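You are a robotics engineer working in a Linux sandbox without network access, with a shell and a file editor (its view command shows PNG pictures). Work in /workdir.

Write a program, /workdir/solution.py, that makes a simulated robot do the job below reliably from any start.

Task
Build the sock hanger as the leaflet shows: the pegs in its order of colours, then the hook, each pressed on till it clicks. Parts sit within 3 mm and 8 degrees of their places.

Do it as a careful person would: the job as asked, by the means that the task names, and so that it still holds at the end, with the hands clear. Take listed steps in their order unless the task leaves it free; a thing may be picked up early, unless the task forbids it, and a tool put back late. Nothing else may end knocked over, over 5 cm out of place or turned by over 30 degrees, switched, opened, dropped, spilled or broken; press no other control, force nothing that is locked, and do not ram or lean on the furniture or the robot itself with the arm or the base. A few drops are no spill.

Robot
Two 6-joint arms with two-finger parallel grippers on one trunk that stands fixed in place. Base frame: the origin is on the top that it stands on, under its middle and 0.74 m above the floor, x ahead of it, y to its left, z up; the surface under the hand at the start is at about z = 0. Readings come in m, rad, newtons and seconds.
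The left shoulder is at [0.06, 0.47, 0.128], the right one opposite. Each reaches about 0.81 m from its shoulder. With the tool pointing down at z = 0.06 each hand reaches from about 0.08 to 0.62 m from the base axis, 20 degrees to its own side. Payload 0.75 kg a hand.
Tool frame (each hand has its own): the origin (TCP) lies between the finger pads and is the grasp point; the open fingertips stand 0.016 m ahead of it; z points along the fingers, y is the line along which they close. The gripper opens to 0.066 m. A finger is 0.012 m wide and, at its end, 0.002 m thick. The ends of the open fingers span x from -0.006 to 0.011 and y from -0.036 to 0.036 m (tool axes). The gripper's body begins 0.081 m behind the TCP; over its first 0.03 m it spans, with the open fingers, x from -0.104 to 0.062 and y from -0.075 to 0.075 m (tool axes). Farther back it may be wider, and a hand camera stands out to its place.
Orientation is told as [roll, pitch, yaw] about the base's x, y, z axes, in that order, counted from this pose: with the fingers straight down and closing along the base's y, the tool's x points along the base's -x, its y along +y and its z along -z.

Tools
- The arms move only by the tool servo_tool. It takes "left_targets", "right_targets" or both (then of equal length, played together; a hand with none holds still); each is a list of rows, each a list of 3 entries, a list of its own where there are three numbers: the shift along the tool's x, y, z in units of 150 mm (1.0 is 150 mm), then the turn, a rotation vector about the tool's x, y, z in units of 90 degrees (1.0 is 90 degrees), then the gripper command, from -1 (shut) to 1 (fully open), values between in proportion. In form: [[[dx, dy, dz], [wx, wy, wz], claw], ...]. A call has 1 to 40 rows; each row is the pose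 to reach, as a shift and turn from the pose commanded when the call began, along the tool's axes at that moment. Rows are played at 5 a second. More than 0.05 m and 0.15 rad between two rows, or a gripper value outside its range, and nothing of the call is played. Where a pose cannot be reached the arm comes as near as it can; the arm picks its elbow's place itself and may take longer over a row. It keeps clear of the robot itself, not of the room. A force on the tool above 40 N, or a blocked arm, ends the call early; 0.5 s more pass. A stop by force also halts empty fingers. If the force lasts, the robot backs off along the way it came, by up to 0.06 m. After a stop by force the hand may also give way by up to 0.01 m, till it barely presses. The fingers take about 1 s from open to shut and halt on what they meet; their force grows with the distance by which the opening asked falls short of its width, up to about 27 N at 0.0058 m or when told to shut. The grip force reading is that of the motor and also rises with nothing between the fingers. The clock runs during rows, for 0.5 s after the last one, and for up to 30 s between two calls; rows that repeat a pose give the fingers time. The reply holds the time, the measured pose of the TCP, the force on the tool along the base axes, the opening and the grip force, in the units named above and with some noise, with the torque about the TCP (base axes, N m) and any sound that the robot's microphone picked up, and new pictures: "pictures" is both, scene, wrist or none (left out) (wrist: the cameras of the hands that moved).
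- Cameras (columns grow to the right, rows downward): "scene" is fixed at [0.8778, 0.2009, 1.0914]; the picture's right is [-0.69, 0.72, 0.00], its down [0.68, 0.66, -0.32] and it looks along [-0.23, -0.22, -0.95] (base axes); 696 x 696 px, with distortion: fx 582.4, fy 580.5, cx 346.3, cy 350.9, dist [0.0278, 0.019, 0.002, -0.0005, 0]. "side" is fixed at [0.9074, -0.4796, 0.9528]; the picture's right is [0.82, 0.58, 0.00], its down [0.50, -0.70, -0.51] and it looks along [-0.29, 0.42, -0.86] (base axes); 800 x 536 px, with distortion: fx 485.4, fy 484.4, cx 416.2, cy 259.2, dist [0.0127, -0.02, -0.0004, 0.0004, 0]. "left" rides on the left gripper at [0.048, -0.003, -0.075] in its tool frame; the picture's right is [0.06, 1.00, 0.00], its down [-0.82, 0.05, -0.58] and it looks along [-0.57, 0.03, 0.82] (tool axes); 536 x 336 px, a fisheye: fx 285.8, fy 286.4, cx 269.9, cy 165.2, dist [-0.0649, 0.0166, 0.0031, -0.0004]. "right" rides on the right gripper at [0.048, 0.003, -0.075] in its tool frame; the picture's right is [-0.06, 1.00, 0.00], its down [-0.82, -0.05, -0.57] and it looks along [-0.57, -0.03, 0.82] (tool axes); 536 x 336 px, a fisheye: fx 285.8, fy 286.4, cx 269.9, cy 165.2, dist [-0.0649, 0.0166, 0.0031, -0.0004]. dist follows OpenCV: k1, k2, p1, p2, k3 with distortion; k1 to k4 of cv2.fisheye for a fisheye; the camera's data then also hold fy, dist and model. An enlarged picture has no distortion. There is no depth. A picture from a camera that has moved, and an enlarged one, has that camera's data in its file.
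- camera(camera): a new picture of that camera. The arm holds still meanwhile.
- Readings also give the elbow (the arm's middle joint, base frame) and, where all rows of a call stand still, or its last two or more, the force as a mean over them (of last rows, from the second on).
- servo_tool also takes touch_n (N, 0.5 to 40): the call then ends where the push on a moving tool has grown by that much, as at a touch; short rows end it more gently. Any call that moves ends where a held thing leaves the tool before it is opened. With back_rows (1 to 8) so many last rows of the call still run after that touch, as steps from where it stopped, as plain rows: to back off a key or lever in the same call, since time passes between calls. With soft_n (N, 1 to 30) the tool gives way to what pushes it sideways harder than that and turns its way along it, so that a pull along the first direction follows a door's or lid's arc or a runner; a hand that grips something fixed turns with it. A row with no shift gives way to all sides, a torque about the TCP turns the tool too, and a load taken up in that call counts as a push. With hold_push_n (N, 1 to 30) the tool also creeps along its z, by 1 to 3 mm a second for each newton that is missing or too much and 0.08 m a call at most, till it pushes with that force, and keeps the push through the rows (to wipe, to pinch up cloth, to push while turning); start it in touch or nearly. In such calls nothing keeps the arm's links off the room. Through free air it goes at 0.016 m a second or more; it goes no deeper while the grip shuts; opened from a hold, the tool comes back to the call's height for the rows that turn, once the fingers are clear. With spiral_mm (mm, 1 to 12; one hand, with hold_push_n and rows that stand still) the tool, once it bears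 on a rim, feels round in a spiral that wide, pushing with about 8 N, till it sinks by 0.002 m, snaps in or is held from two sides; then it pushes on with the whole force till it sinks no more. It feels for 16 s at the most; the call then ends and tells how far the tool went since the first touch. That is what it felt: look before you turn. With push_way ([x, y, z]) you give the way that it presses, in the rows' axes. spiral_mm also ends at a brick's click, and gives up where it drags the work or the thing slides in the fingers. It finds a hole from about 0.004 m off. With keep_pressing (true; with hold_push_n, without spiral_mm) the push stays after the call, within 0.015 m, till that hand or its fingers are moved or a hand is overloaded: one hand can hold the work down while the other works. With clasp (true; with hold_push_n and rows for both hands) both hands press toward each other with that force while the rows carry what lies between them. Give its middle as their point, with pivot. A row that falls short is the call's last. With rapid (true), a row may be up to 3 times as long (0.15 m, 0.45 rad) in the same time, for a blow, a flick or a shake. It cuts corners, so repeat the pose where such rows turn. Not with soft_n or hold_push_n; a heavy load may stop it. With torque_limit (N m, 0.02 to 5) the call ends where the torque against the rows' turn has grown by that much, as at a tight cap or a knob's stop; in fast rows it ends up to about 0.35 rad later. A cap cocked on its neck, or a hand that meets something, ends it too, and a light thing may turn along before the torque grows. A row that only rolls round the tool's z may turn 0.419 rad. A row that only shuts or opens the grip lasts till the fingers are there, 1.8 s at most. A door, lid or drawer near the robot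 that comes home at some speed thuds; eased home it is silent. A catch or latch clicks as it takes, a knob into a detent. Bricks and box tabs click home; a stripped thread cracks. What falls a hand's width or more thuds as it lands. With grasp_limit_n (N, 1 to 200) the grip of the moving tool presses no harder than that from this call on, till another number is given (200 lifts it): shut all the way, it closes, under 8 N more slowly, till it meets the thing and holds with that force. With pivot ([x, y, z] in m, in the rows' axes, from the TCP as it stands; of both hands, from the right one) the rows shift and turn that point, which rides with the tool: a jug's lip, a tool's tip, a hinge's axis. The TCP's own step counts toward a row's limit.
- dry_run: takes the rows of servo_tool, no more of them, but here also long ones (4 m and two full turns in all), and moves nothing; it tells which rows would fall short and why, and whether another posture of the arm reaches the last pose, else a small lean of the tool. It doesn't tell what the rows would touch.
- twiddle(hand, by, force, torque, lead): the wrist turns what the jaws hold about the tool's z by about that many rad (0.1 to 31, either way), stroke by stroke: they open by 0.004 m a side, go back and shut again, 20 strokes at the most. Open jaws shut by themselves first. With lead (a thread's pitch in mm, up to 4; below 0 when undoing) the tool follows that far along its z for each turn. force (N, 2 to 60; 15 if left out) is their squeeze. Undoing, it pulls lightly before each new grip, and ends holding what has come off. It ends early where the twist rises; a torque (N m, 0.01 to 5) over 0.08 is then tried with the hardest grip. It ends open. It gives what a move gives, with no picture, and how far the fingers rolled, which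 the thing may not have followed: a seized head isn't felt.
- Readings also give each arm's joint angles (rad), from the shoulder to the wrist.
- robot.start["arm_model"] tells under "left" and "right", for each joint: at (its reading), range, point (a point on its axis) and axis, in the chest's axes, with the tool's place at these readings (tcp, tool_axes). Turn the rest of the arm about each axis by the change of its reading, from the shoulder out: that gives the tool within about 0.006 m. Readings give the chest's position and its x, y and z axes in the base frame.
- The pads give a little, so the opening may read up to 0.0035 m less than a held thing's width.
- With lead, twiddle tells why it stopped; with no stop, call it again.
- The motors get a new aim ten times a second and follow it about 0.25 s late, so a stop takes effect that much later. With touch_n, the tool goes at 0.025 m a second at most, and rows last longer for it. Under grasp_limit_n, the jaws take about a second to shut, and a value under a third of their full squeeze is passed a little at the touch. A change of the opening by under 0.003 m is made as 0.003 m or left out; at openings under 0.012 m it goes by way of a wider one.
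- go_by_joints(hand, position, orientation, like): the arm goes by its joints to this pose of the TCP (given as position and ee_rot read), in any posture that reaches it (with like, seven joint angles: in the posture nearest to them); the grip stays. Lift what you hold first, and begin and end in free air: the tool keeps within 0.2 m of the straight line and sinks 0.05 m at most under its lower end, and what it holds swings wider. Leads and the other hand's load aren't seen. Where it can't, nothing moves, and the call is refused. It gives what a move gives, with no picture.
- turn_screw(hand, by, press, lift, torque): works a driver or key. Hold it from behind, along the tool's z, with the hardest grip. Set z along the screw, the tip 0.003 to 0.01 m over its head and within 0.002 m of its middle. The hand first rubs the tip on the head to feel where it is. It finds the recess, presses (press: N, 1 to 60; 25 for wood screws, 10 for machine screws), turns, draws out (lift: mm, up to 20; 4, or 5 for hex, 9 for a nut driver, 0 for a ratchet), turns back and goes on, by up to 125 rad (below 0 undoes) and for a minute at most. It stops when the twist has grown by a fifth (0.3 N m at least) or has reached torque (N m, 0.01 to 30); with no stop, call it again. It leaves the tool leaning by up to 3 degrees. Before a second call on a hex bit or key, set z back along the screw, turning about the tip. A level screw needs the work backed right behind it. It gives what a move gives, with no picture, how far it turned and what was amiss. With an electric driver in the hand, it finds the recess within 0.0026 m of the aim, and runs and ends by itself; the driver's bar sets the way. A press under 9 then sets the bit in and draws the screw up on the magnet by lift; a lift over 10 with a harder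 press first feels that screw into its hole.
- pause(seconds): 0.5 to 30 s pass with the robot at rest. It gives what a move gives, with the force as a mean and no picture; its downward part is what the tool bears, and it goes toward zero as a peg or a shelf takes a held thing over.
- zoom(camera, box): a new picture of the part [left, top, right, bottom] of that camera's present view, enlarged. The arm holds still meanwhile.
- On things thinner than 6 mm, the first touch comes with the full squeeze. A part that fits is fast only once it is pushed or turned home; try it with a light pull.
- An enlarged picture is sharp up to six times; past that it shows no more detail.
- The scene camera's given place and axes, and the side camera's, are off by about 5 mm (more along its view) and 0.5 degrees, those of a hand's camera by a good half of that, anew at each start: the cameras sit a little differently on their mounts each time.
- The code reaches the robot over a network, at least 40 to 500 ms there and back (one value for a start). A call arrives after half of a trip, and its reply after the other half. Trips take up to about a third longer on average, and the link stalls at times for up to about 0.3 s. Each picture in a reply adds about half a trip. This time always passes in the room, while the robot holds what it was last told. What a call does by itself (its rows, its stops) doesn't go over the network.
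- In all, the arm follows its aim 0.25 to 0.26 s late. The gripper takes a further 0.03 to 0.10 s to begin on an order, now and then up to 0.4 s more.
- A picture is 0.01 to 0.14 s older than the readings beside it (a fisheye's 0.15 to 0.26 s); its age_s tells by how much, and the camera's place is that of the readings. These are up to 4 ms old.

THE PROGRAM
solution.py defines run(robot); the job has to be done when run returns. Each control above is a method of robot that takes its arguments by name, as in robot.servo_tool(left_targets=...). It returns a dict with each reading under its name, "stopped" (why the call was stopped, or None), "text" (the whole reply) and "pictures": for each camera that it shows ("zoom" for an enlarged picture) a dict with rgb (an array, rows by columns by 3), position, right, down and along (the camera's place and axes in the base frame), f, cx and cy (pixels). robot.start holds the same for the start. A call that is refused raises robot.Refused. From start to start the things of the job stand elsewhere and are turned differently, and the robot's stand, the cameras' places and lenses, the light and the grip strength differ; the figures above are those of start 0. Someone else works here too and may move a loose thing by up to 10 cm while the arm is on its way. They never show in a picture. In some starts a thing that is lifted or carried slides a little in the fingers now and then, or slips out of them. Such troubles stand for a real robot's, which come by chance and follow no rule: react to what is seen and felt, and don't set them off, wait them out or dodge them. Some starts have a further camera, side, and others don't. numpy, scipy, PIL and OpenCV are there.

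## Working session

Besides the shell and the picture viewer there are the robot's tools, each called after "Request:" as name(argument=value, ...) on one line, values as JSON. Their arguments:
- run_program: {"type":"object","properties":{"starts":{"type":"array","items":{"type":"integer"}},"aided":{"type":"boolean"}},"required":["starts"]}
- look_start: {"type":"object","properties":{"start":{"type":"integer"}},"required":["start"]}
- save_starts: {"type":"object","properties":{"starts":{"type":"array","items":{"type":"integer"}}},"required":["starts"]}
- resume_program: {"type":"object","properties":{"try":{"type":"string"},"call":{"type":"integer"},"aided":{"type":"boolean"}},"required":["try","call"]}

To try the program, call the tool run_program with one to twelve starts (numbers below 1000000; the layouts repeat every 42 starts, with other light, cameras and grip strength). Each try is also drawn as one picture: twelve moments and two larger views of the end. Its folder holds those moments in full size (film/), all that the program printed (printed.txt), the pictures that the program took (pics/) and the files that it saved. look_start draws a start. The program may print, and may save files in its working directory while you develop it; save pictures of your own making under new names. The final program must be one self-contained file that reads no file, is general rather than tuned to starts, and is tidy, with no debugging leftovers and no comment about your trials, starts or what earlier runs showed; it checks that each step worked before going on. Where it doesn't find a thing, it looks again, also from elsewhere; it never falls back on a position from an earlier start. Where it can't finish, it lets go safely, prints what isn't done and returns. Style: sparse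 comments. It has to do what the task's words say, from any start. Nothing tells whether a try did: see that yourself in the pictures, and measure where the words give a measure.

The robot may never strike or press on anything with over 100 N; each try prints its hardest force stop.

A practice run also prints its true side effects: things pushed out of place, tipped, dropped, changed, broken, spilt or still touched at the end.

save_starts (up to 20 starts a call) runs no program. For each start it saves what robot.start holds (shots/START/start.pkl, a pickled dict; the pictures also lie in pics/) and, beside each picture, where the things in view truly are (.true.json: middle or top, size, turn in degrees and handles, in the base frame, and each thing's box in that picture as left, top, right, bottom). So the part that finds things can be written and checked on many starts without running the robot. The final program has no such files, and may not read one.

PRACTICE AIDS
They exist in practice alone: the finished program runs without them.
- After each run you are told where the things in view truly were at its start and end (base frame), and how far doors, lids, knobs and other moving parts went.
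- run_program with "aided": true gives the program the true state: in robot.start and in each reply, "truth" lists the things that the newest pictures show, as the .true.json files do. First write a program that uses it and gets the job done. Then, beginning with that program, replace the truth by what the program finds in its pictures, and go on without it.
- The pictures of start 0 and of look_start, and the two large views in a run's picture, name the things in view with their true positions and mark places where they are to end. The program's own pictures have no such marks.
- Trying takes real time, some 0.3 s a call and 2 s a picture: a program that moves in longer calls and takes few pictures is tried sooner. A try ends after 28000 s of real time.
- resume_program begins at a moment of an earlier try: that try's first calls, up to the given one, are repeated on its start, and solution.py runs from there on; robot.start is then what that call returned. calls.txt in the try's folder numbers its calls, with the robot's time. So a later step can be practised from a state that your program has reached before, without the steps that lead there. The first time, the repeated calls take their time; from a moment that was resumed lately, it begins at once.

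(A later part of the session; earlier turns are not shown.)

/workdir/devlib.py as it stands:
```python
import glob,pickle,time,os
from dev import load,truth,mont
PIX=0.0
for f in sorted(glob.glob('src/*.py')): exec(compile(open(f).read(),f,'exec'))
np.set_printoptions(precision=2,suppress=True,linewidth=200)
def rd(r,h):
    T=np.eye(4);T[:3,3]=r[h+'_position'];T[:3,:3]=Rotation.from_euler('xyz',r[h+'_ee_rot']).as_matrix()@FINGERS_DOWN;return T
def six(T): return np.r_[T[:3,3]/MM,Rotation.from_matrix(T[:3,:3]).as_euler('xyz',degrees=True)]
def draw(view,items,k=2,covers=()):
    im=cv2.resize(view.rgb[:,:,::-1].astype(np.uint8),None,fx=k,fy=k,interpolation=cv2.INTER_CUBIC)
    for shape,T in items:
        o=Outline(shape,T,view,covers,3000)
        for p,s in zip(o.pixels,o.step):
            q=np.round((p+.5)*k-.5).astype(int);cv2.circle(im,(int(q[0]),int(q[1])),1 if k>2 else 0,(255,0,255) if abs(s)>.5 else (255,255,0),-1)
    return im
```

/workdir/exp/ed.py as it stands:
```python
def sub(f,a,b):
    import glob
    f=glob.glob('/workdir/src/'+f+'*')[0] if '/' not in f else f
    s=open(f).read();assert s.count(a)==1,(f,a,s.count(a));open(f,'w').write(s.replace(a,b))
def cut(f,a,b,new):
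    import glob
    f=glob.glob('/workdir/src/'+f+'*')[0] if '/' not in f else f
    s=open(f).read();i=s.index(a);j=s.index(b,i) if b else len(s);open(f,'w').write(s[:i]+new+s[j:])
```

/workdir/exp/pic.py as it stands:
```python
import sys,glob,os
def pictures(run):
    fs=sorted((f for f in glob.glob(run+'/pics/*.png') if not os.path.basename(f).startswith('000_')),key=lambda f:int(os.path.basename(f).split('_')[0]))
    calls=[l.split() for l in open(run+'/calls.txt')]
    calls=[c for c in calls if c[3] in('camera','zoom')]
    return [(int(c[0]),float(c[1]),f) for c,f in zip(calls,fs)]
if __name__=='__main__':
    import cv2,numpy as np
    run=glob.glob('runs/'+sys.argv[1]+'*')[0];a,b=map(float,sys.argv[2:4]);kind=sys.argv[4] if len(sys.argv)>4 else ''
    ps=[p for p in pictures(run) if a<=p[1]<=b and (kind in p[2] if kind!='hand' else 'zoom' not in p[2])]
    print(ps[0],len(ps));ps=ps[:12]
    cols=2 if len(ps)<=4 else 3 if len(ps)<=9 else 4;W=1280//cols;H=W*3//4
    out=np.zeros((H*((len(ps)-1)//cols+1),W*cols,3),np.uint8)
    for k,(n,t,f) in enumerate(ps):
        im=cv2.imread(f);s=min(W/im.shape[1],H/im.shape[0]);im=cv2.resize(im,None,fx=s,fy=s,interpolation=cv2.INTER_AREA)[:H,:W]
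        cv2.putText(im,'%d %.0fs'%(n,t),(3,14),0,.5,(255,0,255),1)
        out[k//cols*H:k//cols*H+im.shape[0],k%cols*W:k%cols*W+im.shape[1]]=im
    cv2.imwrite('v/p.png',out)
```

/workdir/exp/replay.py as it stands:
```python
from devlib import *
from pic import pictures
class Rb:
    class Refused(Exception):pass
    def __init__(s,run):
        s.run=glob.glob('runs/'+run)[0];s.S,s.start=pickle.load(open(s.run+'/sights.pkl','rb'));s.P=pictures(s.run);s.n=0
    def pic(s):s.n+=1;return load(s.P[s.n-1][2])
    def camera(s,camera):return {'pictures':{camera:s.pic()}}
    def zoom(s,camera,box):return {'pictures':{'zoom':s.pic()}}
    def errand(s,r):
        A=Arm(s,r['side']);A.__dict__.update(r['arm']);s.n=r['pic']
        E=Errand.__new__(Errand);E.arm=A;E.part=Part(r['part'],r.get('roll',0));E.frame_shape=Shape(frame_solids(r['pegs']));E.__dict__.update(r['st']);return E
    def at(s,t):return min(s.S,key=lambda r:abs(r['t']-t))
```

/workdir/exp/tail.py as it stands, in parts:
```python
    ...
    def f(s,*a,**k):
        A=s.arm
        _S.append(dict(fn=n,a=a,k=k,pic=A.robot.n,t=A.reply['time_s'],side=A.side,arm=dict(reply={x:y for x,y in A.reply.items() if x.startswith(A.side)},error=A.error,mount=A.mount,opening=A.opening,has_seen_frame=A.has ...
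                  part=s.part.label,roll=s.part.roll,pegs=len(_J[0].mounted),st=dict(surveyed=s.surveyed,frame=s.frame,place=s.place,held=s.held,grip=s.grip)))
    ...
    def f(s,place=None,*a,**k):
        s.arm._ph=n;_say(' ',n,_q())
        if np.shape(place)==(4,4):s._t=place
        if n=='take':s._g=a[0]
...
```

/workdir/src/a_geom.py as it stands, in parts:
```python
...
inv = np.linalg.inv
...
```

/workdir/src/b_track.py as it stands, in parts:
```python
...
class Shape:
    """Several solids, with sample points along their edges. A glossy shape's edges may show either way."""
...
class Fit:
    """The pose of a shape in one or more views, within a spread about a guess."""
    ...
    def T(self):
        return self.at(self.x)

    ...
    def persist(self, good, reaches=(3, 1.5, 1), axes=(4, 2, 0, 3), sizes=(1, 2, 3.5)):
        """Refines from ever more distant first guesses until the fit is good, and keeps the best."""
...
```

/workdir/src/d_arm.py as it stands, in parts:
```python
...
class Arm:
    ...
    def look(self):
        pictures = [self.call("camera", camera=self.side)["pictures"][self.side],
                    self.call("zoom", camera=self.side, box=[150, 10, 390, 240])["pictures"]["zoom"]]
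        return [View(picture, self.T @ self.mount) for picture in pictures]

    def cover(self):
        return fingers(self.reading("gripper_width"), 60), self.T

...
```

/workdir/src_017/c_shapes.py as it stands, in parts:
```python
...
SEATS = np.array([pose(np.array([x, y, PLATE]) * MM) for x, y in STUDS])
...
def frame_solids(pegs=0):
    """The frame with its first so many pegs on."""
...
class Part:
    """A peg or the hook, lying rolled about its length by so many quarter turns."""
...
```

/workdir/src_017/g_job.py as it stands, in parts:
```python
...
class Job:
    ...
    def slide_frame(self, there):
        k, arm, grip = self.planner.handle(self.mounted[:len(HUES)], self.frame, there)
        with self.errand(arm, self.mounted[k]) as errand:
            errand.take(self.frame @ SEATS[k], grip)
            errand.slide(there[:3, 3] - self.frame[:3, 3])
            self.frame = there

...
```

```bash
cd /workdir && cat > exp/e1.py <<'E'
from ed import sub,cut
sub('g',"self.mounted, self.setbacks, self.passed_on = [], [], False","self.mounted, self.setbacks, self.slides, self.passed_on = [], [], 0, False")
sub('g',"self.setbacks, self.passed_on, hemmed_in = [], False, False","self.setbacks, self.slides, self.passed_on, hemmed_in = [], 0, False, False")
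sub('g',"if self.mounted and not on_stud and not part.roll:","if self.mounted and not on_stud and not part.roll and self.slides < 4:")
sub('g',"""    def slide_frame(self, there):
""","""    def slide_frame(self, there):
        self.slides += 1
""")
E
./py exp/e1.py && ./mk && cp -r src src_021
```

```text
(no output)
```

Request:
run_program(starts=[130,143,146,147,148,149,150,151,152,153,154,174])

```text
start 130: the program ran to its end; ended at 846 s after 713 calls; force stops 0; side effects: none; picture: runs/021_start130/film.png
truly, at the start (base frame, m): sock hanger frame middle [0.466, 0.037, 0.009], turned 83.0 degrees; red sock peg middle [0.487, -0.262, 0.011], turned 90.0 degrees; orange sock peg middle [0.58, 0.384, 0.011], turned 95.0 degrees; yellow sock peg middle [0.597, -0.262, 0.011], turned 90.0 degrees; green sock peg middle [0.597, -0.372, 0.011], turned 90.0 degrees; teal sock peg middle [0.574, 0.449, 0.011], turned 95.0 degrees; blue sock peg middle [0.487, -0.372, 0.011], turned 90.0 degrees; purple sock peg middle [0.587, 0.319, 0.011], turned 95.0 degrees; hanger hook middle [0.467, 0.373, 0.01], turned 95.0 degrees; hanger leaflet middle [0.233, 0.006, 0.133], turned 101.0 degrees; hanger peg tray middle [0.545, -0.317, 0.007], turned 90.0 degrees; hanger hook tray middle [0.524, 0.379, 0.007], turned 95.0 degrees
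truly, at the end (base frame, m): sock hanger frame middle [0.465, 0.061, 0.009], turned 82.0 degrees; red sock peg middle [0.504, -0.095, 0.012], turned 82.0 degrees; orange sock peg middle [0.511, -0.046, 0.011], turned 82.0 degrees; yellow sock peg middle [0.518, 0.004, 0.012], turned 82.0 degrees; green sock peg middle [0.525, 0.053, 0.011], turned 82.0 degrees; teal sock peg middle [0.531, 0.103, 0.012], turned 82.0 degrees; blue sock peg middle [0.538, 0.152, 0.014], turned 82.0 degrees; purple sock peg middle [0.545, 0.202, 0.012], turned 82.0 degrees; hanger hook middle [0.402, 0.07, 0.011], turned 82.0 degrees; hanger hook tray middle [0.524, 0.379, 0.007], turned 95.0 degrees; hanger peg tray middle [0.545, -0.317, 0.007], turned 90.0 degrees
Setback: the blue peg slid in the fingers.
Setback: the blue peg did not click.
The sock hanger is built.
real 1132 s

start 143: the program ran to its end; ended at 692 s after 596 calls; force stops 0; side effects: none; picture: runs/021_start143/film.png
truly, at the start (base frame, m): sock hanger frame middle [0.439, 0.02, 0.009], turned 79.0 degrees; red sock peg middle [0.419, -0.297, 0.011], turned 109.0 degrees; orange sock peg middle [0.576, 0.348, 0.011], turned 99.0 degrees; yellow sock peg middle [0.523, -0.262, 0.011], turned 109.0 degrees; green sock peg middle [0.558, -0.366, 0.011], turned 109.0 degrees; teal sock peg middle [0.566, 0.412, 0.011], turned 99.0 degrees; blue sock peg middle [0.454, -0.401, 0.011], turned 109.0 degrees; purple sock peg middle [0.585, 0.284, 0.011], turned 99.0 degrees; hanger hook middle [0.463, 0.331, 0.01], turned 99.0 degrees; hanger leaflet middle [0.199, 0.05, 0.133], turned 84.0 degrees; hanger peg tray middle [0.492, -0.33, 0.007], turned 109.0 degrees; hanger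 hook tray middle [0.52, 0.339, 0.007], turned 99.0 degrees
truly, at the end (base frame, m): sock hanger frame middle [0.407, 0.038, 0.009], turned 79.0 degrees; red sock peg middle [0.437, -0.121, 0.012], turned 79.0 degrees; orange sock peg middle [0.447, -0.072, 0.011], turned 79.0 degrees; yellow sock peg middle [0.457, -0.023, 0.012], turned 79.0 degrees; green sock peg middle [0.466, 0.026, 0.012], turned 79.0 degrees; teal sock peg middle [0.476, 0.075, 0.012], turned 79.0 degrees; blue sock peg middle [0.486, 0.124, 0.012], turned 79.0 degrees; purple sock peg middle [0.495, 0.174, 0.012], turned 80.0 degrees; hanger hook middle [0.345, 0.05, 0.011], turned 80.0 degrees; hanger peg tray middle [0.492, -0.33, 0.007], turned 109.0 degrees; hanger hook tray middle [0.52, 0.339, 0.007], turned 99.0 degrees
Setback: the teal peg is not where it was seen.
The sock hanger is built.
real 976 s

start 146: the program ran to its end; ended at 854 s after 571 calls; force stops 0; side effects: none; picture: runs/021_start146/film.png
truly, at the start (base frame, m): sock hanger frame middle [0.439, 0.016, 0.009], turned 74.0 degrees; red sock peg middle [0.418, -0.269, 0.011], turned 97.0 degrees; orange sock peg middle [0.564, 0.398, 0.011], turned 111.0 degrees; yellow sock peg middle [0.527, -0.256, 0.011], turned 97.0 degrees; green sock peg middle [0.54, -0.365, 0.011], turned 97.0 degrees; teal sock peg middle [0.541, 0.459, 0.011], turned 111.0 degrees; blue sock peg middle [0.431, -0.378, 0.011], turned 97.0 degrees; purple sock peg middle [0.587, 0.337, 0.011], turned 111.0 degrees; hanger hook middle [0.457, 0.358, 0.01], turned 111.0 degrees; hanger leaflet middle [0.196, 0.012, 0.133], turned 99.0 degrees; hanger hook tray middle [0.511, 0.378, 0.007],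 turned 111.0 degrees; hanger peg tray middle [0.482, -0.317, 0.007], turned 97.0 degrees
truly, at the end (base frame, m): sock hanger frame middle [0.428, 0.033, 0.009], turned 74.0 degrees; red sock peg middle [0.444, -0.128, 0.011], turned 74.0 degrees; orange sock peg middle [0.458, -0.079, 0.012], turned 74.0 degrees; yellow sock peg middle [0.472, -0.032, 0.012], turned 73.0 degrees; green sock peg middle [0.486, 0.017, 0.012], turned 74.0 degrees; teal sock peg middle [0.5, 0.065, 0.012], turned 74.0 degrees; blue sock peg middle [0.514, 0.113, 0.012], turned 74.0 degrees; purple sock peg middle [0.527, 0.16, 0.012], turned 73.0 degrees; hanger hook middle [0.367, 0.051, 0.011], turned 74.0 degrees; hanger hook tray middle [0.511, 0.378, 0.007], turned 111.0 degrees; hanger peg tray middle [0.482, -0.317, 0.007], turned 97.0 degrees
The sock hanger is built.
real 1055 s

start 147: the program ran to its end; ended at 808 s after 623 calls; force stops 0; side effects: none; picture: runs/021_start147/film.png
truly, at the start (base frame, m): sock hanger frame middle [0.397, 0.048, 0.009], turned 86.0 degrees; red sock peg middle [0.452, -0.216, 0.011], turned 62.0 degrees; orange sock peg middle [0.524, 0.38, 0.011], turned 96.0 degrees; yellow sock peg middle [0.548, -0.268, 0.011], turned 62.0 degrees; green sock peg middle [0.496, -0.365, 0.011], turned 62.0 degrees; teal sock peg middle [0.517, 0.445, 0.011], turned 96.0 degrees; blue sock peg middle [0.399, -0.313, 0.011], turned 62.0 degrees; purple sock peg middle [0.531, 0.316, 0.011], turned 96.0 degrees; hanger hook middle [0.41, 0.369, 0.01], turned 96.0 degrees; hanger leaflet middle [0.166, 0.088, 0.133], turned 92.0 degrees; hanger peg tray middle [0.477, -0.292, 0.007], turned 62.0 degrees; hanger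 hook tray middle [0.467, 0.374, 0.007], turned 96.0 degrees
truly, at the end (base frame, m): sock hanger frame middle [0.384, 0.067, 0.009], turned 85.0 degrees; red sock peg middle [0.431, -0.087, 0.012], turned 85.0 degrees; orange sock peg middle [0.436, -0.038, 0.011], turned 85.0 degrees; yellow sock peg middle [0.44, 0.012, 0.012], turned 85.0 degrees; green sock peg middle [0.444, 0.062, 0.011], turned 85.0 degrees; teal sock peg middle [0.449, 0.112, 0.012], turned 85.0 degrees; blue sock peg middle [0.453, 0.162, 0.012], turned 85.0 degrees; purple sock peg middle [0.457, 0.211, 0.012], turned 85.0 degrees; hanger hook middle [0.321, 0.072, 0.011], turned 85.0 degrees; hanger hook tray middle [0.467, 0.374, 0.007], turned 96.0 degrees; hanger peg tray middle [0.486, -0.296, 0.007], turned 63.0 degrees
Setback: the orange peg slid in the fingers.
Setback: the green peg slid in the fingers.
The sock hanger is built.
real 1046 s

start 148: the program ran to its end; ended at 739 s after 638 calls; force stops 0; side effects: none; picture: runs/021_start148/film.png
truly, at the start (base frame, m): sock hanger frame middle [0.478, 0.061, 0.009], turned 91.0 degrees; red sock peg middle [0.436, -0.275, 0.011], turned 120.0 degrees; orange sock peg middle [0.573, 0.443, 0.011], turned 107.0 degrees; yellow sock peg middle [0.532, -0.221, 0.011], turned 120.0 degrees; green sock peg middle [0.586, -0.316, 0.011], turned 120.0 degrees; teal sock peg middle [0.553, 0.506, 0.011], turned 107.0 degrees; blue sock peg middle [0.491, -0.371, 0.011], turned 120.0 degrees; purple sock peg middle [0.592, 0.381, 0.011], turned 107.0 degrees; hanger hook middle [0.463, 0.409, 0.01], turned 107.0 degrees; hanger leaflet middle [0.203, 0.087, 0.133], turned 90.0 degrees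; hanger hook tray middle [0.518, 0.427, 0.007], turned 107.0 degrees; hanger peg tray middle [0.514, -0.294, 0.007], turned 120.0 degrees
truly, at the end (base frame, m): sock hanger frame middle [0.458, 0.065, 0.009], turned 88.0 degrees; red sock peg middle [0.514, -0.087, 0.012], turned 88.0 degrees; orange sock peg middle [0.515, -0.037, 0.012], turned 88.0 degrees; yellow sock peg middle [0.517, 0.013, 0.012], turned 88.0 degrees; green sock peg middle [0.519, 0.063, 0.012], turned 88.0 degrees; teal sock peg middle [0.52, 0.113, 0.012], turned 88.0 degrees; blue sock peg middle [0.522, 0.163, 0.012], turned 88.0 degrees; purple sock peg middle [0.523, 0.213, 0.012], turned 88.0 degrees; hanger hook middle [0.395, 0.067, 0.011], turned 88.0 degrees; hanger hook tray middle [0.518, 0.427, 0.007], turned 107.0 degrees; hanger peg tray middle [0.514, -0.294, 0.007], turned 120.0 degrees
Setback: the orange peg is not where it was seen.
The sock hanger is built.
real 1041 s

start 149: the program ran to its end; ended at 847 s after 649 calls; force stops 0; side effects: none; picture: runs/021_start149/film.png
truly, at the start (base frame, m): sock hanger frame middle [0.478, -0.015, 0.009], turned 73.0 degrees; red sock peg middle [0.455, -0.297, 0.011], turned 99.0 degrees; orange sock peg middle [0.579, 0.318, 0.011], turned 78.0 degrees; yellow sock peg middle [0.564, -0.281, 0.011], turned 99.0 degrees; green sock peg middle [0.581, -0.389, 0.011], turned 99.0 degrees; teal sock peg middle [0.592, 0.381, 0.011], turned 78.0 degrees; blue sock peg middle [0.472, -0.406, 0.011], turned 99.0 degrees; purple sock peg middle [0.566, 0.254, 0.011], turned 78.0 degrees; hanger hook middle [0.467, 0.341, 0.01], turned 78.0 degrees; hanger leaflet middle [0.223, -0.018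, 0.133], turned 82.0 degrees; hanger peg tray middle [0.521, -0.343, 0.007], turned 99.0 degrees; hanger hook tray middle [0.523, 0.329, 0.007], turned 78.0 degrees
truly, at the end (base frame, m): sock hanger frame middle [0.46, -0.032, 0.009], turned 74.0 degrees; red sock peg middle [0.477, -0.193, 0.011], turned 74.0 degrees; orange sock peg middle [0.491, -0.145, 0.011], turned 74.0 degrees; yellow sock peg middle [0.504, -0.097, 0.011], turned 74.0 degrees; green sock peg middle [0.518, -0.049, 0.012], turned 74.0 degrees; teal sock peg middle [0.532, -0.001, 0.012], turned 74.0 degrees; blue sock peg middle [0.545, 0.047, 0.011], turned 74.0 degrees; purple sock peg middle [0.559, 0.095, 0.012], turned 74.0 degrees; hanger hook middle [0.399, -0.015, 0.011], turned 74.0 degrees; hanger peg tray middle [0.521, -0.343, 0.007], turned 99.0 degrees; hanger hook tray middle [0.523, 0.329, 0.007], turned 78.0 degrees
Setback: the yellow peg is not where it was seen.
The sock hanger is built.
real 1096 s

start 150: the program ran to its end; ended at 805 s after 691 calls; force stops 0; side effects: none; picture: runs/021_start150/film.png
truly, at the start (base frame, m): sock hanger frame middle [0.485, -0.019, 0.009], turned 87.0 degrees; red sock peg middle [0.42, -0.272, 0.011], turned 90.0 degrees; orange sock peg middle [0.567, 0.319, 0.011], turned 81.0 degrees; yellow sock peg middle [0.53, -0.272, 0.011], turned 90.0 degrees; green sock peg middle [0.529, -0.382, 0.011], turned 90.0 degrees; teal sock peg middle [0.577, 0.383, 0.011], turned 81.0 degrees; blue sock peg middle [0.419, -0.382, 0.011], turned 90.0 degrees; purple sock peg middle [0.558, 0.255, 0.011], turned 81.0 degrees; hanger hook middle [0.454, 0.336, 0.01], turned 81.0 degrees; hanger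 leaflet middle [0.203, 0.043, 0.133], turned 81.0 degrees; hanger peg tray middle [0.478, -0.327, 0.007], turned 90.0 degrees; hanger hook tray middle [0.511, 0.327, 0.007], turned 81.0 degrees
truly, at the end (base frame, m): sock hanger frame middle [0.476, 0.006, 0.009], turned 88.0 degrees; red sock peg middle [0.53, -0.147, 0.011], turned 87.0 degrees; orange sock peg middle [0.532, -0.097, 0.011], turned 87.0 degrees; yellow sock peg middle [0.534, -0.047, 0.011], turned 87.0 degrees; green sock peg middle [0.536, 0.003, 0.012], turned 88.0 degrees; teal sock peg middle [0.538, 0.053, 0.012], turned 88.0 degrees; blue sock peg middle [0.541, 0.103, 0.012], turned 88.0 degrees; purple sock peg middle [0.543, 0.153, 0.012], turned 87.0 degrees; hanger hook middle [0.413, 0.009, 0.011], turned 87.0 degrees; hanger peg tray middle [0.478, -0.327, 0.007], turned 90.0 degrees; hanger hook tray middle [0.511, 0.327, 0.007], turned 81.0 degrees
Setback: the orange peg slid in the fingers.
Setback: the left arm was stopped: stopped in row 6 (left hand): the held thing left the tool; the commanded pose is now the measured one.
The sock hanger is built.
real 1107 s

start 151: the program ran to its end; ended at 737 s after 598 calls; force stops 0; side effects: none; picture: runs/021_start151/film.png
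truly, at the start (base frame, m): sock hanger frame middle [0.481, -0.025, 0.009], turned 86.0 degrees; red sock peg middle [0.45, -0.299, 0.011], turned 87.0 degrees; orange sock peg middle [0.562, 0.334, 0.011], turned 94.0 degrees; yellow sock peg middle [0.56, -0.305, 0.011], turned 87.0 degrees; green sock peg middle [0.554, -0.415, 0.011], turned 87.0 degrees; teal sock peg middle [0.557, 0.399, 0.011], turned 94.0 degrees; blue sock peg middle [0.444, -0.409, 0.011], turned 87.0 degrees; purple sock peg middle [0.566, 0.269, 0.011], turned 94.0 degrees; hanger hook middle [0.447, 0.327, 0.01], turned 94.0 degrees; hanger leaflet middle [0.212, 0.007, 0.133], turned 74.0 degrees; hanger peg tray middle [0.505, -0.357, 0.007], turned 87.0 degrees; hanger hook tray middle [0.505, 0.33, 0.007], turned 94.0 degrees
truly, at the end (base frame, m): sock hanger frame middle [0.471, -0.007, 0.009], turned 87.0 degrees; red sock peg middle [0.523, -0.16, 0.011], turned 87.0 degrees; orange sock peg middle [0.525, -0.11, 0.012], turned 87.0 degrees; yellow sock peg middle [0.528, -0.061, 0.012], turned 87.0 degrees; green sock peg middle [0.531, -0.011, 0.012], turned 87.0 degrees; teal sock peg middle [0.533, 0.039, 0.012], turned 87.0 degrees; blue sock peg middle [0.536, 0.089, 0.012], turned 87.0 degrees; purple sock peg middle [0.539, 0.139, 0.012], turned 87.0 degrees; hanger hook middle [0.407, -0.004, 0.011], turned 87.0 degrees; hanger peg tray middle [0.505, -0.357, 0.007], turned 87.0 degrees; hanger hook tray middle [0.505, 0.33, 0.007], turned 94.0 degrees
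The sock hanger is built.
real 1021 s

start 152: the program ran to its end; ended at 780 s after 574 calls; force stops 0; side effects: none; picture: runs/021_start152/film.png
truly, at the start (base frame, m): sock hanger frame middle [0.47, 0.009, 0.009], turned 76.0 degrees; red sock peg middle [0.469, -0.299, 0.011], turned 88.0 degrees; orange sock peg middle [0.566, 0.32, 0.011], turned 84.0 degrees; yellow sock peg middle [0.578, -0.303, 0.011], turned 88.0 degrees; green sock peg middle [0.574, -0.413, 0.011], turned 88.0 degrees; teal sock peg middle [0.573, 0.385, 0.011], turned 84.0 degrees; blue sock peg middle [0.464, -0.409, 0.011], turned 88.0 degrees; purple sock peg middle [0.559, 0.255, 0.011], turned 84.0 degrees; hanger hook middle [0.453, 0.333, 0.01], turned 84.0 degrees; hanger leaflet middle [0.182, 0.032, 0.133], turned 86.0 degrees; hanger hook tray middle [0.51, 0.326, 0.007], turned 84.0 degrees; hanger peg tray middle [0.525, -0.356, 0.007], turned 88.0 degrees
truly, at the end (base frame, m): sock hanger frame middle [0.444, 0.021, 0.009], turned 73.0 degrees; red sock peg middle [0.457, -0.14, 0.012], turned 73.0 degrees; orange sock peg middle [0.472, -0.092, 0.012], turned 73.0 degrees; yellow sock peg middle [0.487, -0.044, 0.012], turned 73.0 degrees; green sock peg middle [0.501, 0.003, 0.012], turned 73.0 degrees; teal sock peg middle [0.516, 0.051, 0.012], turned 72.0 degrees; blue sock peg middle [0.531, 0.099, 0.012], turned 73.0 degrees; purple sock peg middle [0.546, 0.147, 0.012], turned 73.0 degrees; hanger hook middle [0.383, 0.04, 0.011], turned 73.0 degrees; hanger peg tray middle [0.525, -0.356, 0.007], turned 88.0 degrees; hanger hook tray middle [0.51, 0.326, 0.007], turned 84.0 degrees
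The sock hanger is built.
real 1017 s

start 153: the program ran to its end; ended at 643 s after 589 calls; force stops 0; side effects: none; picture: runs/021_start153/film.png
truly, at the start (base frame, m): sock hanger frame middle [0.454, -0.006, 0.009], turned 83.0 degrees; red sock peg middle [0.468, -0.259, 0.011], turned 85.0 degrees; orange sock peg middle [0.581, 0.325, 0.011], turned 85.0 degrees; yellow sock peg middle [0.578, -0.268, 0.011], turned 85.0 degrees; green sock peg middle [0.569, -0.378, 0.011], turned 85.0 degrees; teal sock peg middle [0.586, 0.39, 0.011], turned 85.0 degrees; blue sock peg middle [0.459, -0.369, 0.011], turned 85.0 degrees; purple sock peg middle [0.575, 0.26, 0.011], turned 85.0 degrees; hanger hook middle [0.467, 0.335, 0.01], turned 85.0 degrees; hanger leaflet middle [0.217, 0.036, 0.133], turned 85.0 degrees; hanger peg tray middle [0.522, -0.319, 0.007], turned 85.0 degrees; hanger hook tray middle [0.524, 0.33, 0.007], turned 85.0 degrees
truly, at the end (base frame, m): sock hanger frame middle [0.448, -0.006, 0.009], turned 84.0 degrees; red sock peg middle [0.491, -0.162, 0.012], turned 83.0 degrees; orange sock peg middle [0.496, -0.112, 0.012], turned 83.0 degrees; yellow sock peg middle [0.502, -0.062, 0.011], turned 84.0 degrees; green sock peg middle [0.507, -0.013, 0.012], turned 83.0 degrees; teal sock peg middle [0.513, 0.037, 0.012], turned 84.0 degrees; blue sock peg middle [0.519, 0.087, 0.012], turned 84.0 degrees; purple sock peg middle [0.524, 0.136, 0.012], turned 84.0 degrees; hanger hook middle [0.385, 0.001, 0.011], turned 84.0 degrees; hanger hook tray middle [0.524, 0.33, 0.007], turned 85.0 degrees; hanger peg tray middle [0.522, -0.319, 0.007], turned 85.0 degrees
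The sock hanger is built.
real 940 s

start 154: the program ran to its end; ended at 675 s after 555 calls; force stops 0; side effects: none; picture: runs/021_start154/film.png
truly, at the start (base frame, m): sock hanger frame middle [0.447, 0.005, 0.009], turned 72.0 degrees; red sock peg middle [0.504, -0.265, 0.011], turned 75.0 degrees; orange sock peg middle [0.562, 0.333, 0.011], turned 90.0 degrees; yellow sock peg middle [0.61, -0.294, 0.011], turned 75.0 degrees; green sock peg middle [0.582, -0.4, 0.011], turned 75.0 degrees; teal sock peg middle [0.562, 0.398, 0.011], turned 90.0 degrees; blue sock peg middle [0.475, -0.371, 0.011], turned 75.0 degrees; purple sock peg middle [0.562, 0.268, 0.011], turned 90.0 degrees; hanger hook middle [0.448, 0.333, 0.01], turned 90.0 degrees; hanger leaflet middle [0.205, -0.018, 0.133], turned 81.0 degrees; hanger hook tray middle [0.506, 0.333, 0.007], turned 90.0 degrees; hanger peg tray middle [0.546, -0.333, 0.007], turned 75.0 degrees
truly, at the end (base frame, m): sock hanger frame middle [0.453, 0.03, 0.009], turned 73.0 degrees; red sock peg middle [0.466, -0.131, 0.011], turned 73.0 degrees; orange sock peg middle [0.481, -0.083, 0.012], turned 73.0 degrees; yellow sock peg middle [0.495, -0.036, 0.012], turned 72.0 degrees; green sock peg middle [0.51, 0.012, 0.012], turned 73.0 degrees; teal sock peg middle [0.525, 0.06, 0.011], turned 72.0 degrees; blue sock peg middle [0.54, 0.107, 0.011], turned 72.0 degrees; purple sock peg middle [0.555, 0.155, 0.012], turned 72.0 degrees; hanger hook middle [0.393, 0.048, 0.011], turned 73.0 degrees; hanger hook tray middle [0.506, 0.333, 0.007], turned 90.0 degrees; hanger peg tray middle [0.546, -0.333, 0.007], turned 75.0 degrees
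The sock hanger is built.
real 932 s

start 174: the program ran to its end; ended at 739 s after 612 calls; force stops 0; side effects: none; picture: runs/021_start174/film.png
truly, at the start (base frame, m): sock hanger frame middle [0.454, 0.019, 0.009], turned 78.0 degrees; red sock peg middle [0.446, -0.277, 0.011], turned 102.0 degrees; orange sock peg middle [0.581, 0.323, 0.011], turned 89.0 degrees; yellow sock peg middle [0.554, -0.254, 0.011], turned 102.0 degrees; green sock peg middle [0.577, -0.362, 0.011], turned 102.0 degrees; teal sock peg middle [0.582, 0.388, 0.011], turned 89.0 degrees; blue sock peg middle [0.469, -0.384, 0.011], turned 102.0 degrees; purple sock peg middle [0.58, 0.258, 0.011], turned 89.0 degrees; hanger hook middle [0.467, 0.325, 0.01], turned 89.0 degrees; hanger leaflet middle [0.221, 0.007, 0.133], turned 78.0 degrees; hanger peg tray middle [0.515, -0.318, 0.007], turned 102.0 degrees; hanger hook tray middle [0.525, 0.324, 0.007], turned 89.0 degrees
truly, at the end (base frame, m): sock hanger frame middle [0.461, -0.015, 0.009], turned 81.0 degrees; red sock peg middle [0.497, -0.173, 0.011], turned 81.0 degrees; orange sock peg middle [0.505, -0.123, 0.012], turned 81.0 degrees; yellow sock peg middle [0.513, -0.074, 0.012], turned 81.0 degrees; green sock peg middle [0.521, -0.025, 0.011], turned 81.0 degrees; teal sock peg middle [0.529, 0.025, 0.012], turned 81.0 degrees; blue sock peg middle [0.536, 0.074, 0.012], turned 81.0 degrees; purple sock peg middle [0.544, 0.123, 0.012], turned 81.0 degrees; hanger hook middle [0.399, -0.005, 0.011], turned 81.0 degrees; hanger hook tray middle [0.525, 0.324, 0.007], turned 89.0 degrees; hanger peg tray middle [0.515, -0.318, 0.007], turned 102.0 degrees
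The sock hanger is built.
real 1008 s
```

```bash
cd /workdir; awk '/PLAN blue/{n++} n>=2' runs/021_start130/log.txt | cut -c1-175 | head -75; grep -c snap runs/021_start130/calls.txt; grep -c "heard: snap" runs/021*/log.txt runs/020*/log.txt runs/013*/log.txt | grep -v ":8"
```

```text
PLAN blue peg left lean 25 mount m25
  take 
   loose [-29.6   0.4  55.6] moved [  0.3   0.5   1.9  -0.2   0.3  -0.0] 82 t580 F[ -4.2   4.1   0.5] w65.7 
   loose [ -2.0  -2.1  18.3] moved [ -0.0   0.9   1.6   0.0   0.2  -0.0] 85 t583 F[ -3.7   7.0   0.6] w31.6 
   loose [ -0.6  -1.9   4.2] moved [  0.0   1.2   1.7   0.0   0.2  -0.0] 88 t586 F[ -4.1   4.8  -0.4] w31.6 
   loose [  0.3  -1.0   0.4] moved [  0.1   1.3   1.7  -0.1   0.2   0.0] 88 t587 F[ -2.4   4.0   0.8] w31.6 
TROUBLE in pick_up the blue peg slid in the fingers q 82 29
  lower 
   end [  1.4  -0.2   2.0   0.2   0.2  -0.1] t604 F[  1.5  -0.8   0.4] w15.5 
survey scene pic 267 leaflet (236 7 11) frame (502 61 -7) 93 91 82
   part blue peg (414 -58 -81)  72 26x7 37x7 33x7 31x7 29x7
PLAN blue peg left lean 25 mount m24
  take 
   loose [-27.1   4.8  54.4] moved [ -0.0  -0.0  -0.0  -0.0   0.0   0.0] 82 t626 F[ -3.4   4.6  -0.7] w65.5 
   loose [ -1.4  -1.4  19.8] moved [  0.0   0.0  -0.0  -0.0   0.0   0.0] 85 t629 F[ -1.7   1.6   0.1] w31.5 
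   loose [ -0.6  -1.8   3.0] moved [ -0.0  -0.0  -0.0   0.0  -0.0   0.0] 88 t631 F[ -5.2   4.3   0.2] w31.5 
   loose [  1.3  -0.7   2.0] moved [  0.0   0.0   0.0  -0.0  -0.0   0.0] 86 t633 F[  0.1  -0.7   1.0] w31.5 
   loose [ -1.0  -1.7  -3.0] moved [ -0.0  -0.0   0.0   0.0  -0.0   0.0] 89 t635 F[ -4.0   5.9  -0.5] w31.5 
   loose [  0.1  -0.8  -1.6] moved [  0.0  -0.0   0.0   0.0   0.0   0.0] 89 t636 F[ -2.4   1.1  -0.6] w31.5 
   loose [  1.0   0.0  -0.8] moved [ -0.0  -0.0  -0.0   0.0  -0.0   0.0] 88 t638 F[  4.0  -5.8  -1.0] w31.5 
  thread 84 84
   frame [ -1.1  -4.9  57.9   0.4  17.8  -1.1] corr [ -3.2  -1.8  -2.5] held [ -2.2  -3.5  18.2] 81 24 73 73 39/16 58/93 54/113 39/23 t647 F[  3.9  -1.7  -1.7] w15.8 
   frame [-20.4 -16.4  25.4  -3.2   8.1  -6.8] corr [  1.0  -3.6  -0.4] held [ -2.2  -3.6  18.2] 83 82 73 t650 F[  4.1  -3.3  -1.5] w15.8 
   frame [ -0.7  -4.3  23.6  -2.8   2.9  -1.8] corr [ -0.2  -1.4  -0.4] held [ -2.2  -3.6  18.2] 82 82 70 t653 F[ -1.9   1.1   0.0] w15.8 
   frame [  0.4   0.2  20.6  -0.6   1.7  -0.2] corr [ -0.5  -0.6   0.1] held [ -2.2  -3.6  18.2] 81 82 68 t655 F[ -1.3   2.0   0.7] w15.8 
   frame [  0.2  -0.6  15.4  -0.5   1.1   0.0] corr [  0.0  -0.2   0.1] held [ -2.2  -3.6  18.2] 81 80 68 t657 F[  0.5  -0.6   1.7] w15.8 
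   frame [  0.8   0.1  10.2  -0.3   0.6   0.0] corr [  0.2   0.3  -0.1] held [ -2.2  -3.6  18.2] 81 81 69 t659 F[  0.6   0.5   3.1] w15.8 
   frame [  0.8   0.0   8.3  -0.4   0.5  -0.1] corr [  0.9   0.5  -0.9] held [ -2.2  -3.6  18.2] 81 81 64 t661 F[ -0.9   1.3   7.1] w15.8 
  press 
   bear 5 dz-2.4 t663 F[  1.6   1.0   8.3] w15.8 
   bear 5 dz-1.5 t665 F[  2.1  -0.3  11.8] w15.8 
   bear 5 dz-0.8 t667 F[  0.1   0.4  16.5] w15.8 
   bear 5 dz-1.3 t668 F[  0.0  -0.1  20.5] w15.8 
   bear 5 dz-0.5 t670 F[  4.0  -1.7  22.1] w15.8 
   bear 2.5 dz-0.1 t671 F[  0.2  -0.8  26.2] w15.8 
   bear 2.5 dz-0.4 t673 F[  5.0  -2.6  26.7] w15.8 
   bear 2.5 dz-0.3 t674 F[  1.8  -0.8  28.2] w15.8 
   bear 2.5 dz-0.4 t676 F[  3.3  -0.6  31.4] w15.8 
   bear 2.5 dz-0.3 t677 F[  2.1  -1.0  32.6] w15.8 
   bear 2.5 dz-0.3 t678 F[  5.2  -3.1  32.4] w15.8 
   bear 2.5 dz-0.5 t680 F[  4.5  -2.4  35.1] w15.8 
TROUBLE in press the blue peg did not click q 
survey scene pic 301 leaflet (236 7 11) frame (502 58 -7) 93 91 75
   part blue peg (512 156 -8)  68 27x7 50x7 34x7 49x7 31x7
PLAN blue peg left lean 20 mount m25
  take 
   loose [-11.5  -0.9  59.7] moved [ -0.0  -0.0  -0.0  -0.0  -0.0  -0.0] 83 t702 F[ -2.9   3.0  -1.4] w65.7 
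   loose [ -6.7  -1.2  21.1] moved [  0.0   0.0   0.0  -0.0  -0.0  -0.0] 72 t704 F[  0.6  -0.2   1.5] w31.6 
   loose [ -2.9  -0.4   3.1] moved [  0.0  -0.0  -0.0  -0.0   0.0   0.0] 84 t706 F[  1.3  -0.3   1.2] w31.6 
   loose [ -0.7  -1.8   0.0] moved [  0.0   0.0  -0.0   0.0  -0.0  -0.0] 84 t708 F[ -0.5  -0.9   1.5] w31.6 
  press 
   bear 5 dz0.0 t712 F[  0.9  -1.8   8.5] w15.5 
   bear 5 dz-0.1 t714 F[ -0.3  -1.4  11.9] w15.5 
   bear 5 dz-0.1 t716 F[  0.2  -1.7  15.6] w15.5 
  TEXT servo_tool heard: snap
   bear 5 dz-2.2 t718 F[  1.2  -2.1  19.4] w15.5 snap
   end [  0.9  -0.6  -2.1   0.3  -0.1   0.1] t720 F[  1.4  -2.0   1.3] w15.5 snap
survey scene pic 313 leaflet (236 7 11) frame (502 57 -7) 93 91 76
   seat blue peg on its stud [ -0.8  -0.4  -1.1] 71
survey scene pic 317 leaflet (236 7 11) frame (502 57 -7) 93 91 79
   part purple peg (563 316 5)  79 28x7 41x7 39x7 69 53x7
PLAN purple peg left lean 10 mount m25
  take 
   loose [-13.4   5.3  56.1] moved [ -0.0   0.0  -0.0  -0.0  -0.0   0.0] 78 t740 F[ -4.4   1.4  -0.6] w65.7 
   loose [ -2.9   0.3  18.9] moved [ -0.0   0.0  -0.0   0.0  -0.0   0.0] 77 t742 F[ -5.3   0.7  -0.1] w31.6 
   loose [ -0.5  -1.0   4.7] moved [ -0.0   0.0   0.0  -0.0  -0.0  -0.0] 75 t744 F[ -4.1   0.0   0.3] w31.6 
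   loose [  0.0  -1.4  -1.3] moved [ -0.0   0.0  -0.0   0.0   0.0  -0.0] 76 t746 F[ -2.8  -0.3   0.9] w31.6 
  thread 77 77
   frame [  0.3   5.6  64.1   0.2   0.7   0.7] corr [ -2.7   2.4  -2.3] held [  0.4   1.3  -0.6] 76 76 77 77 55/47 48/74 35/33 31/-2 t753 F[ -2.7   1.0  -0.7] w15.7 
   frame [ -2.2   0.3  23.1   0.1   1.1  -0.4] corr [  0.3  -0.6   0.2] held [  0.4   1.3  -0.6] 74 74 72 t757 F[  1.1  -0.4   1.5] w15.5 
   frame [  1.4   0.2  17.0  -0.0   0.2   0.1] corr [ -0.1  -0.1  -0.4] held [  0.4   1.3  -0.6] 73 73 70 t759 F[  0.9   0.0   0.6] w15.5 
   frame [  0.5   0.2  10.2   0.0   0.3   0.1] corr [  0.7  -0.1  -0.2] held [  0.3   1.4  -0.5] 73 73 68 t761 F[  1.0  -0.3   2.0] w15.5 
   frame [  0.6   0.1   7.3  -0.4  -0.1   0.1] corr [  0.6   0.4  -0.1] held [  0.3   1.4  -0.5] 73 73 70 t763 F[  0.2   0.8   5.9] w15.5 
  press 
   bear 5 dz-2.4 t766 F[  2.7  -0.7   8.2] w15.5 
0
runs/020_start130/log.txt:0
```

```bash
cd /workdir && ls runs/021_start130 runs/021_start130/film | head -40; cat > exp/t1.py <<'E'
from replay import *
R=Rb('021_start130')
for t in(702,704,706,708,753,757,759):
    r=R.at(t);E=R.errand(r);A=E.arm;V=A.look();p=Part('blue')
    F=Fit(Shape(frame_solids(6)),E.frame,V,whiteness,(12,12,6,3,3,4),[A.cover()],SEATS[5]).persist(.55,(4,2,1))
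    out=[]
    for k,c in((4,'teal'),(5,'blue')):
        p=Part(c);f=Fit(p.shape,F.T@SEATS[k],V,p.cue,(3,3,3,5,5,3),[A.cover()]).persist(.6)
        out+=[c,round(f.quality,2),six(inv(F.T@SEATS[k])@f.T).round(1)]
    print(t,round(F.quality,2),*out)
E
./py exp/t1.py; ./py exp/pic.py 021_start130 752 760 hand
```

```text
runs/021_start130:
calls.txt
film
film.png
log.txt
pics
plays.pkl
printed.txt
sights.pkl
solution.py

runs/021_start130/film:
00_0s.png
01_33s.png
02_57s.png
03_98s.png
04_144s.png
05_205s.png
06_261s.png
07_361s.png
08_504s.png
09_661s.png
10_733s.png
11_846s.png
702 0.68 teal 0.81 [0.3 0.  0.1 0.3 0.1 0.1] blue 0.83 [ 0.4  0.1  3.2 -0.4 -4.7  0. ]
704 0.6 teal 0.77 [ 0.2 -0.   0.   0.1  0.8  0.1] blue 0.8 [ 0.5  0.1  2.8 -0.6 -4.  -0.1]
706 0.71 teal 0.65 [-0.4 -0.   0.   0.4  2.1 -0.6] blue 0.84 [ 0.6 -0.   2.9 -0.9 -4.1 -0.2]
708 0.72 teal 0.77 [-0.2  0.   0.1  0.1  1.5 -0.3] blue 0.84 [ 0.5 -0.   2.8 -0.7 -4.  -0.1]
753 0.77 teal 0.89 [ 0.3 -0.2 -0.5 -0.3  0.1 -0.1] blue 0.8 [ 0.7 -0.1  0.3 -0.5 -4.3 -0.2]
757 0.58 teal 0.81 [ 0.4 -0.2 -0.3 -0.2  0.1  0.4] blue 0.8 [ 0.7 -0.   0.5 -0.7 -3.9 -0.1]
759 0.59 teal 0.75 [ 0.3 -0.  -0.1 -0.1  0.3  0.2] blue 0.76 [ 0.7 -0.   0.5 -0.7 -3.7 -0.1]
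(623, 753.0, 'runs/021_start130/pics/674_left.png') 3
```

View /workdir/v/p.png

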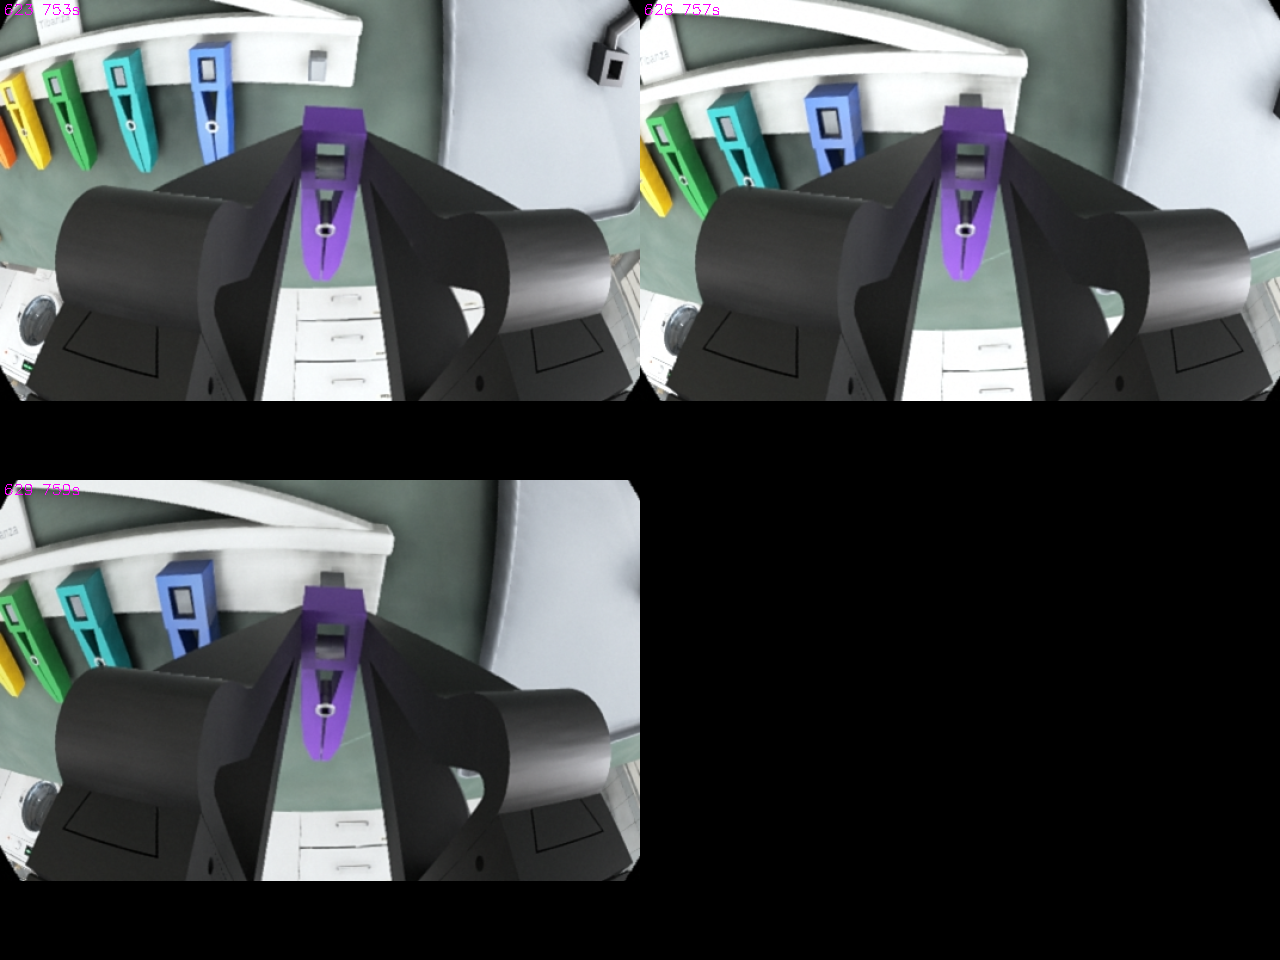

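```bash
cd /workdir; ./py exp/sm.py 011 013 020 021 | tr '|' '\n' | awk '/_start/{r=$1} /slid|LEANT|\(m|!/{sub(/.*q[0-9]+ /,""); printf "%s:%s; ", r, $0}' | sed 's/_start/_/g' | cut -c1-3500; echo; grep -B6 -A14 "left the tool" runs/021_start150/log.txt | cut -c1-170 | head -40
```

```text
011_46: puL10 4/6 24N slid0/11 ; 011_48: orL-10> 1/0 !sight_loose ; 011_48: hoL0>(m13) 4/1 z0 ; 011_60:reR10 4/8 18N slid3/12 ; 011_60: orL-10> 5/1 slid0/6 z0 ; 011_60: orR25 4/4 19N slid3/9 ; 011_60: blR30> 4/0 !sight_frame z17 ; 011_60: blL0 4/9 15N !confirm !confirm !confirm !confirm !confirm !confirm !confirm !confirm !confirm !confirm !confirm !confirm !confirm !confirm !confirm !confirm !confirm !confirm !confirm !confirm !confirm !confirm !confirm !confirm !confirm !confirm !confirm !confirm !confirm !confirm !confirm !confirm !confirm !confirm !confirm !confirm !confirm !confirm !confirm !confirm !confirm !confirm !confirm !confirm !confirm !confirm !confirm !confirm !build; 011_61: orL10> 1/0 !sight_loose ; 011_61: orL10> 4/1 slid4/0 z0 ; 011_61: teL10 8/6 12N slid5/0 ; 011_61: puL10 5/4 17N slid5/0 ; 011_61: hoL20>(m13) 5/1 z0 ; 011_61: hoR-5(m12) 5/10 24N; 011_71: yeR10 4/0 !pick_up ; 011_71: blL10 5/0 !play ; 013_100: grR30 5/1 slid4/21 !thread ; 013_102: puL10 0/0 !sight_loose ; 013_122:reR10 4/0 !pick_up ; 013_122: yeR10 6/5 16N !confirm ; 013_122: blL30 0/0 !sight_loose ; 013_122: hoL10>(m6) 4/1 z0 ; 013_122: hoR-5(m6) 4/5 20N; 013_85:reR10 1/0 !sight_loose ; 013_87: grR20> 4/0 !take ; 013_87: grR20> 4/0 !take ; 013_87: grR20> 1/0 !sight_loose ; 013_88: orR15 1/0 !sight_loose ; 013_91: blR10> 4/0 !pick_up z-2 ; 013_93: blR0> 4/1 slid4/-3 z0 ; 013_96: orL0> 4/0 !pick_up z0 ; 013_96: orR20 4/1 slid5/28 !thread ; 013_96: blR20> 4/1 slid1/6 z0 ; 013_96: puL10 4/0 !pick_up ;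 013_99: orL0> 4/0 !sight_frame z-3 ; 013_99: blR0>(m12) 6/1 z3 ; 013_99: blL-5(m11) 4/5 16N ; 020_126: yeR20 4/0 !pick_up ; 020_130:reR10 1/0 !sight_loose ; 020_130: reR0 4/0 !take ; 020_130: frR20 2/0 !sight_loose ; 020_130: reR10 5/0 !take ; 020_130: reR0 4/0 !take ; 020_130: frR20 2/0 !sight_loose ; 020_130: reR10 4/0 !take ; 020_130: reR0 4/0 !take; 020_131: orL10> 4/1 slid0/8 z0 ; 020_131: blL35 5/1 slid2/9 !thread ; 020_132: blL20(m13) 4/6 15N ; 020_132: hoL15(m2) 5/5 20N; 020_133: orL-20> 6/0 !sight_frame z-6 ; 020_134: blR0>(m13) 4/1 z-1 ; 020_135: grL35(m11) 5/5 18N ; 020_137: puL10 4/0 !pick_up ; 021_130: blL25 4/0 !pick_up ; 021_130: blL25 7/7 35N slid4/18 !press ; 021_143: teL25 0/0 !sight_loose ; 021_147: orL0> 4/0 !pick_up z-2 ; 021_147: grR30 5/0 !pick_up ; 021_148: orL0> 1/0 !sight_loose !find_part ; 021_149: yeR10 0/0 !sight_loose ; 021_150: orL0> 4/0 !pick_up z0 ; 021_150: teL0> 4/1 slid4/20 z1 ; 021_150: hoL0> 4/0 !play ; 021_153: grR30 4/5 15N slid1/6 ; 021_153: hoL-20> 4/1 z0 !confirm ; 021_174: blL20(m13) 4/5 16N ; 

PLAN hook left lean 0 relay (405 80 60) m25
  take 
   loose [ -7.6  -2.6  58.8] moved [  6.4   4.9   3.1  -0.2   1.1  -0.0] 75 t667 F[ -4.3   1.3  -1.0] w65.5 
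   loose [ -2.1   0.2  23.1] moved [  7.8   5.0   3.3  -0.1   1.2   0.3] 77 t670 F[  0.3  -0.1   0.7] w37.5 
   loose [  0.6   0.2   5.7] moved [  8.1   5.2   3.2   0.2   1.1   0.4] 75 t672 F[  0.8   0.0   0.6] w37.5 
   loose [ -0.1   0.2  -0.2] moved [  7.9   5.3   3.2   0.3   1.1   0.3] 72 t674 F[  1.5  -0.3   1.6] w37.5 
  TEXT servo_tool stopped in row 6 (left hand): the held thing left the tool; the commanded pose is now the measured one
TROUBLE in play the left arm was stopped: stopped in row 6 (left hand): the held thing left the tool; the commanded pose is now the measured one q 
survey scene pic 317 leaflet (206 18 -8) frame (513 -19 -2) 89 88 74
   part hook (494 308 -7)  58x7
PLAN hook left lean -10 relay (393 40 60) m25
  take 
   loose [ 14.3 -18.5  58.1] moved [ -0.0  -0.0  -0.0  -0.0  -0.0  -0.0] 69 t694 F[ -5.8   2.0  -1.7] w66.0 
   loose [ -3.8  -0.0  22.1] moved [ -0.0   0.0  -0.0  -0.0  -0.0  -0.0] 71 t697 F[  5.2  -1.9  -0.2] w38.0 
   loose [ -0.4   0.2   5.3] moved [  0.0   0.0   0.0   0.0   0.0  -0.0] 66 t699 F[  0.4  -0.8   1.3] w38.0 
   loose [  0.6  -0.0  -1.0] moved [ -0.0  -0.0  -0.0   0.0   0.0   0.0] 67 t701 F[  1.4   1.1   1.5] w38.0 
  lay 66 66
   frame [  6.5 -11.6  70.2  -0.6  -0.3  -0.1] corr [ -5.4 -12.2  -2.2] held [ -0.4   1.9  -0.3] 69 69 78 78 44/21 35/14 22/-28 13/-112 t709 F[ -3.7   4.3  -0.7] w21.6 
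  lower 
   end [  0.3   0.1  -0.8   0.1  -0.1   0.1] t721 F[ -2.4   1.9   0.3] w21.6 
survey scene pic 333 leaflet (206 18 -8) frame (513 -19 -2) 90 87 73
   part hook (392 40 60)  63
```

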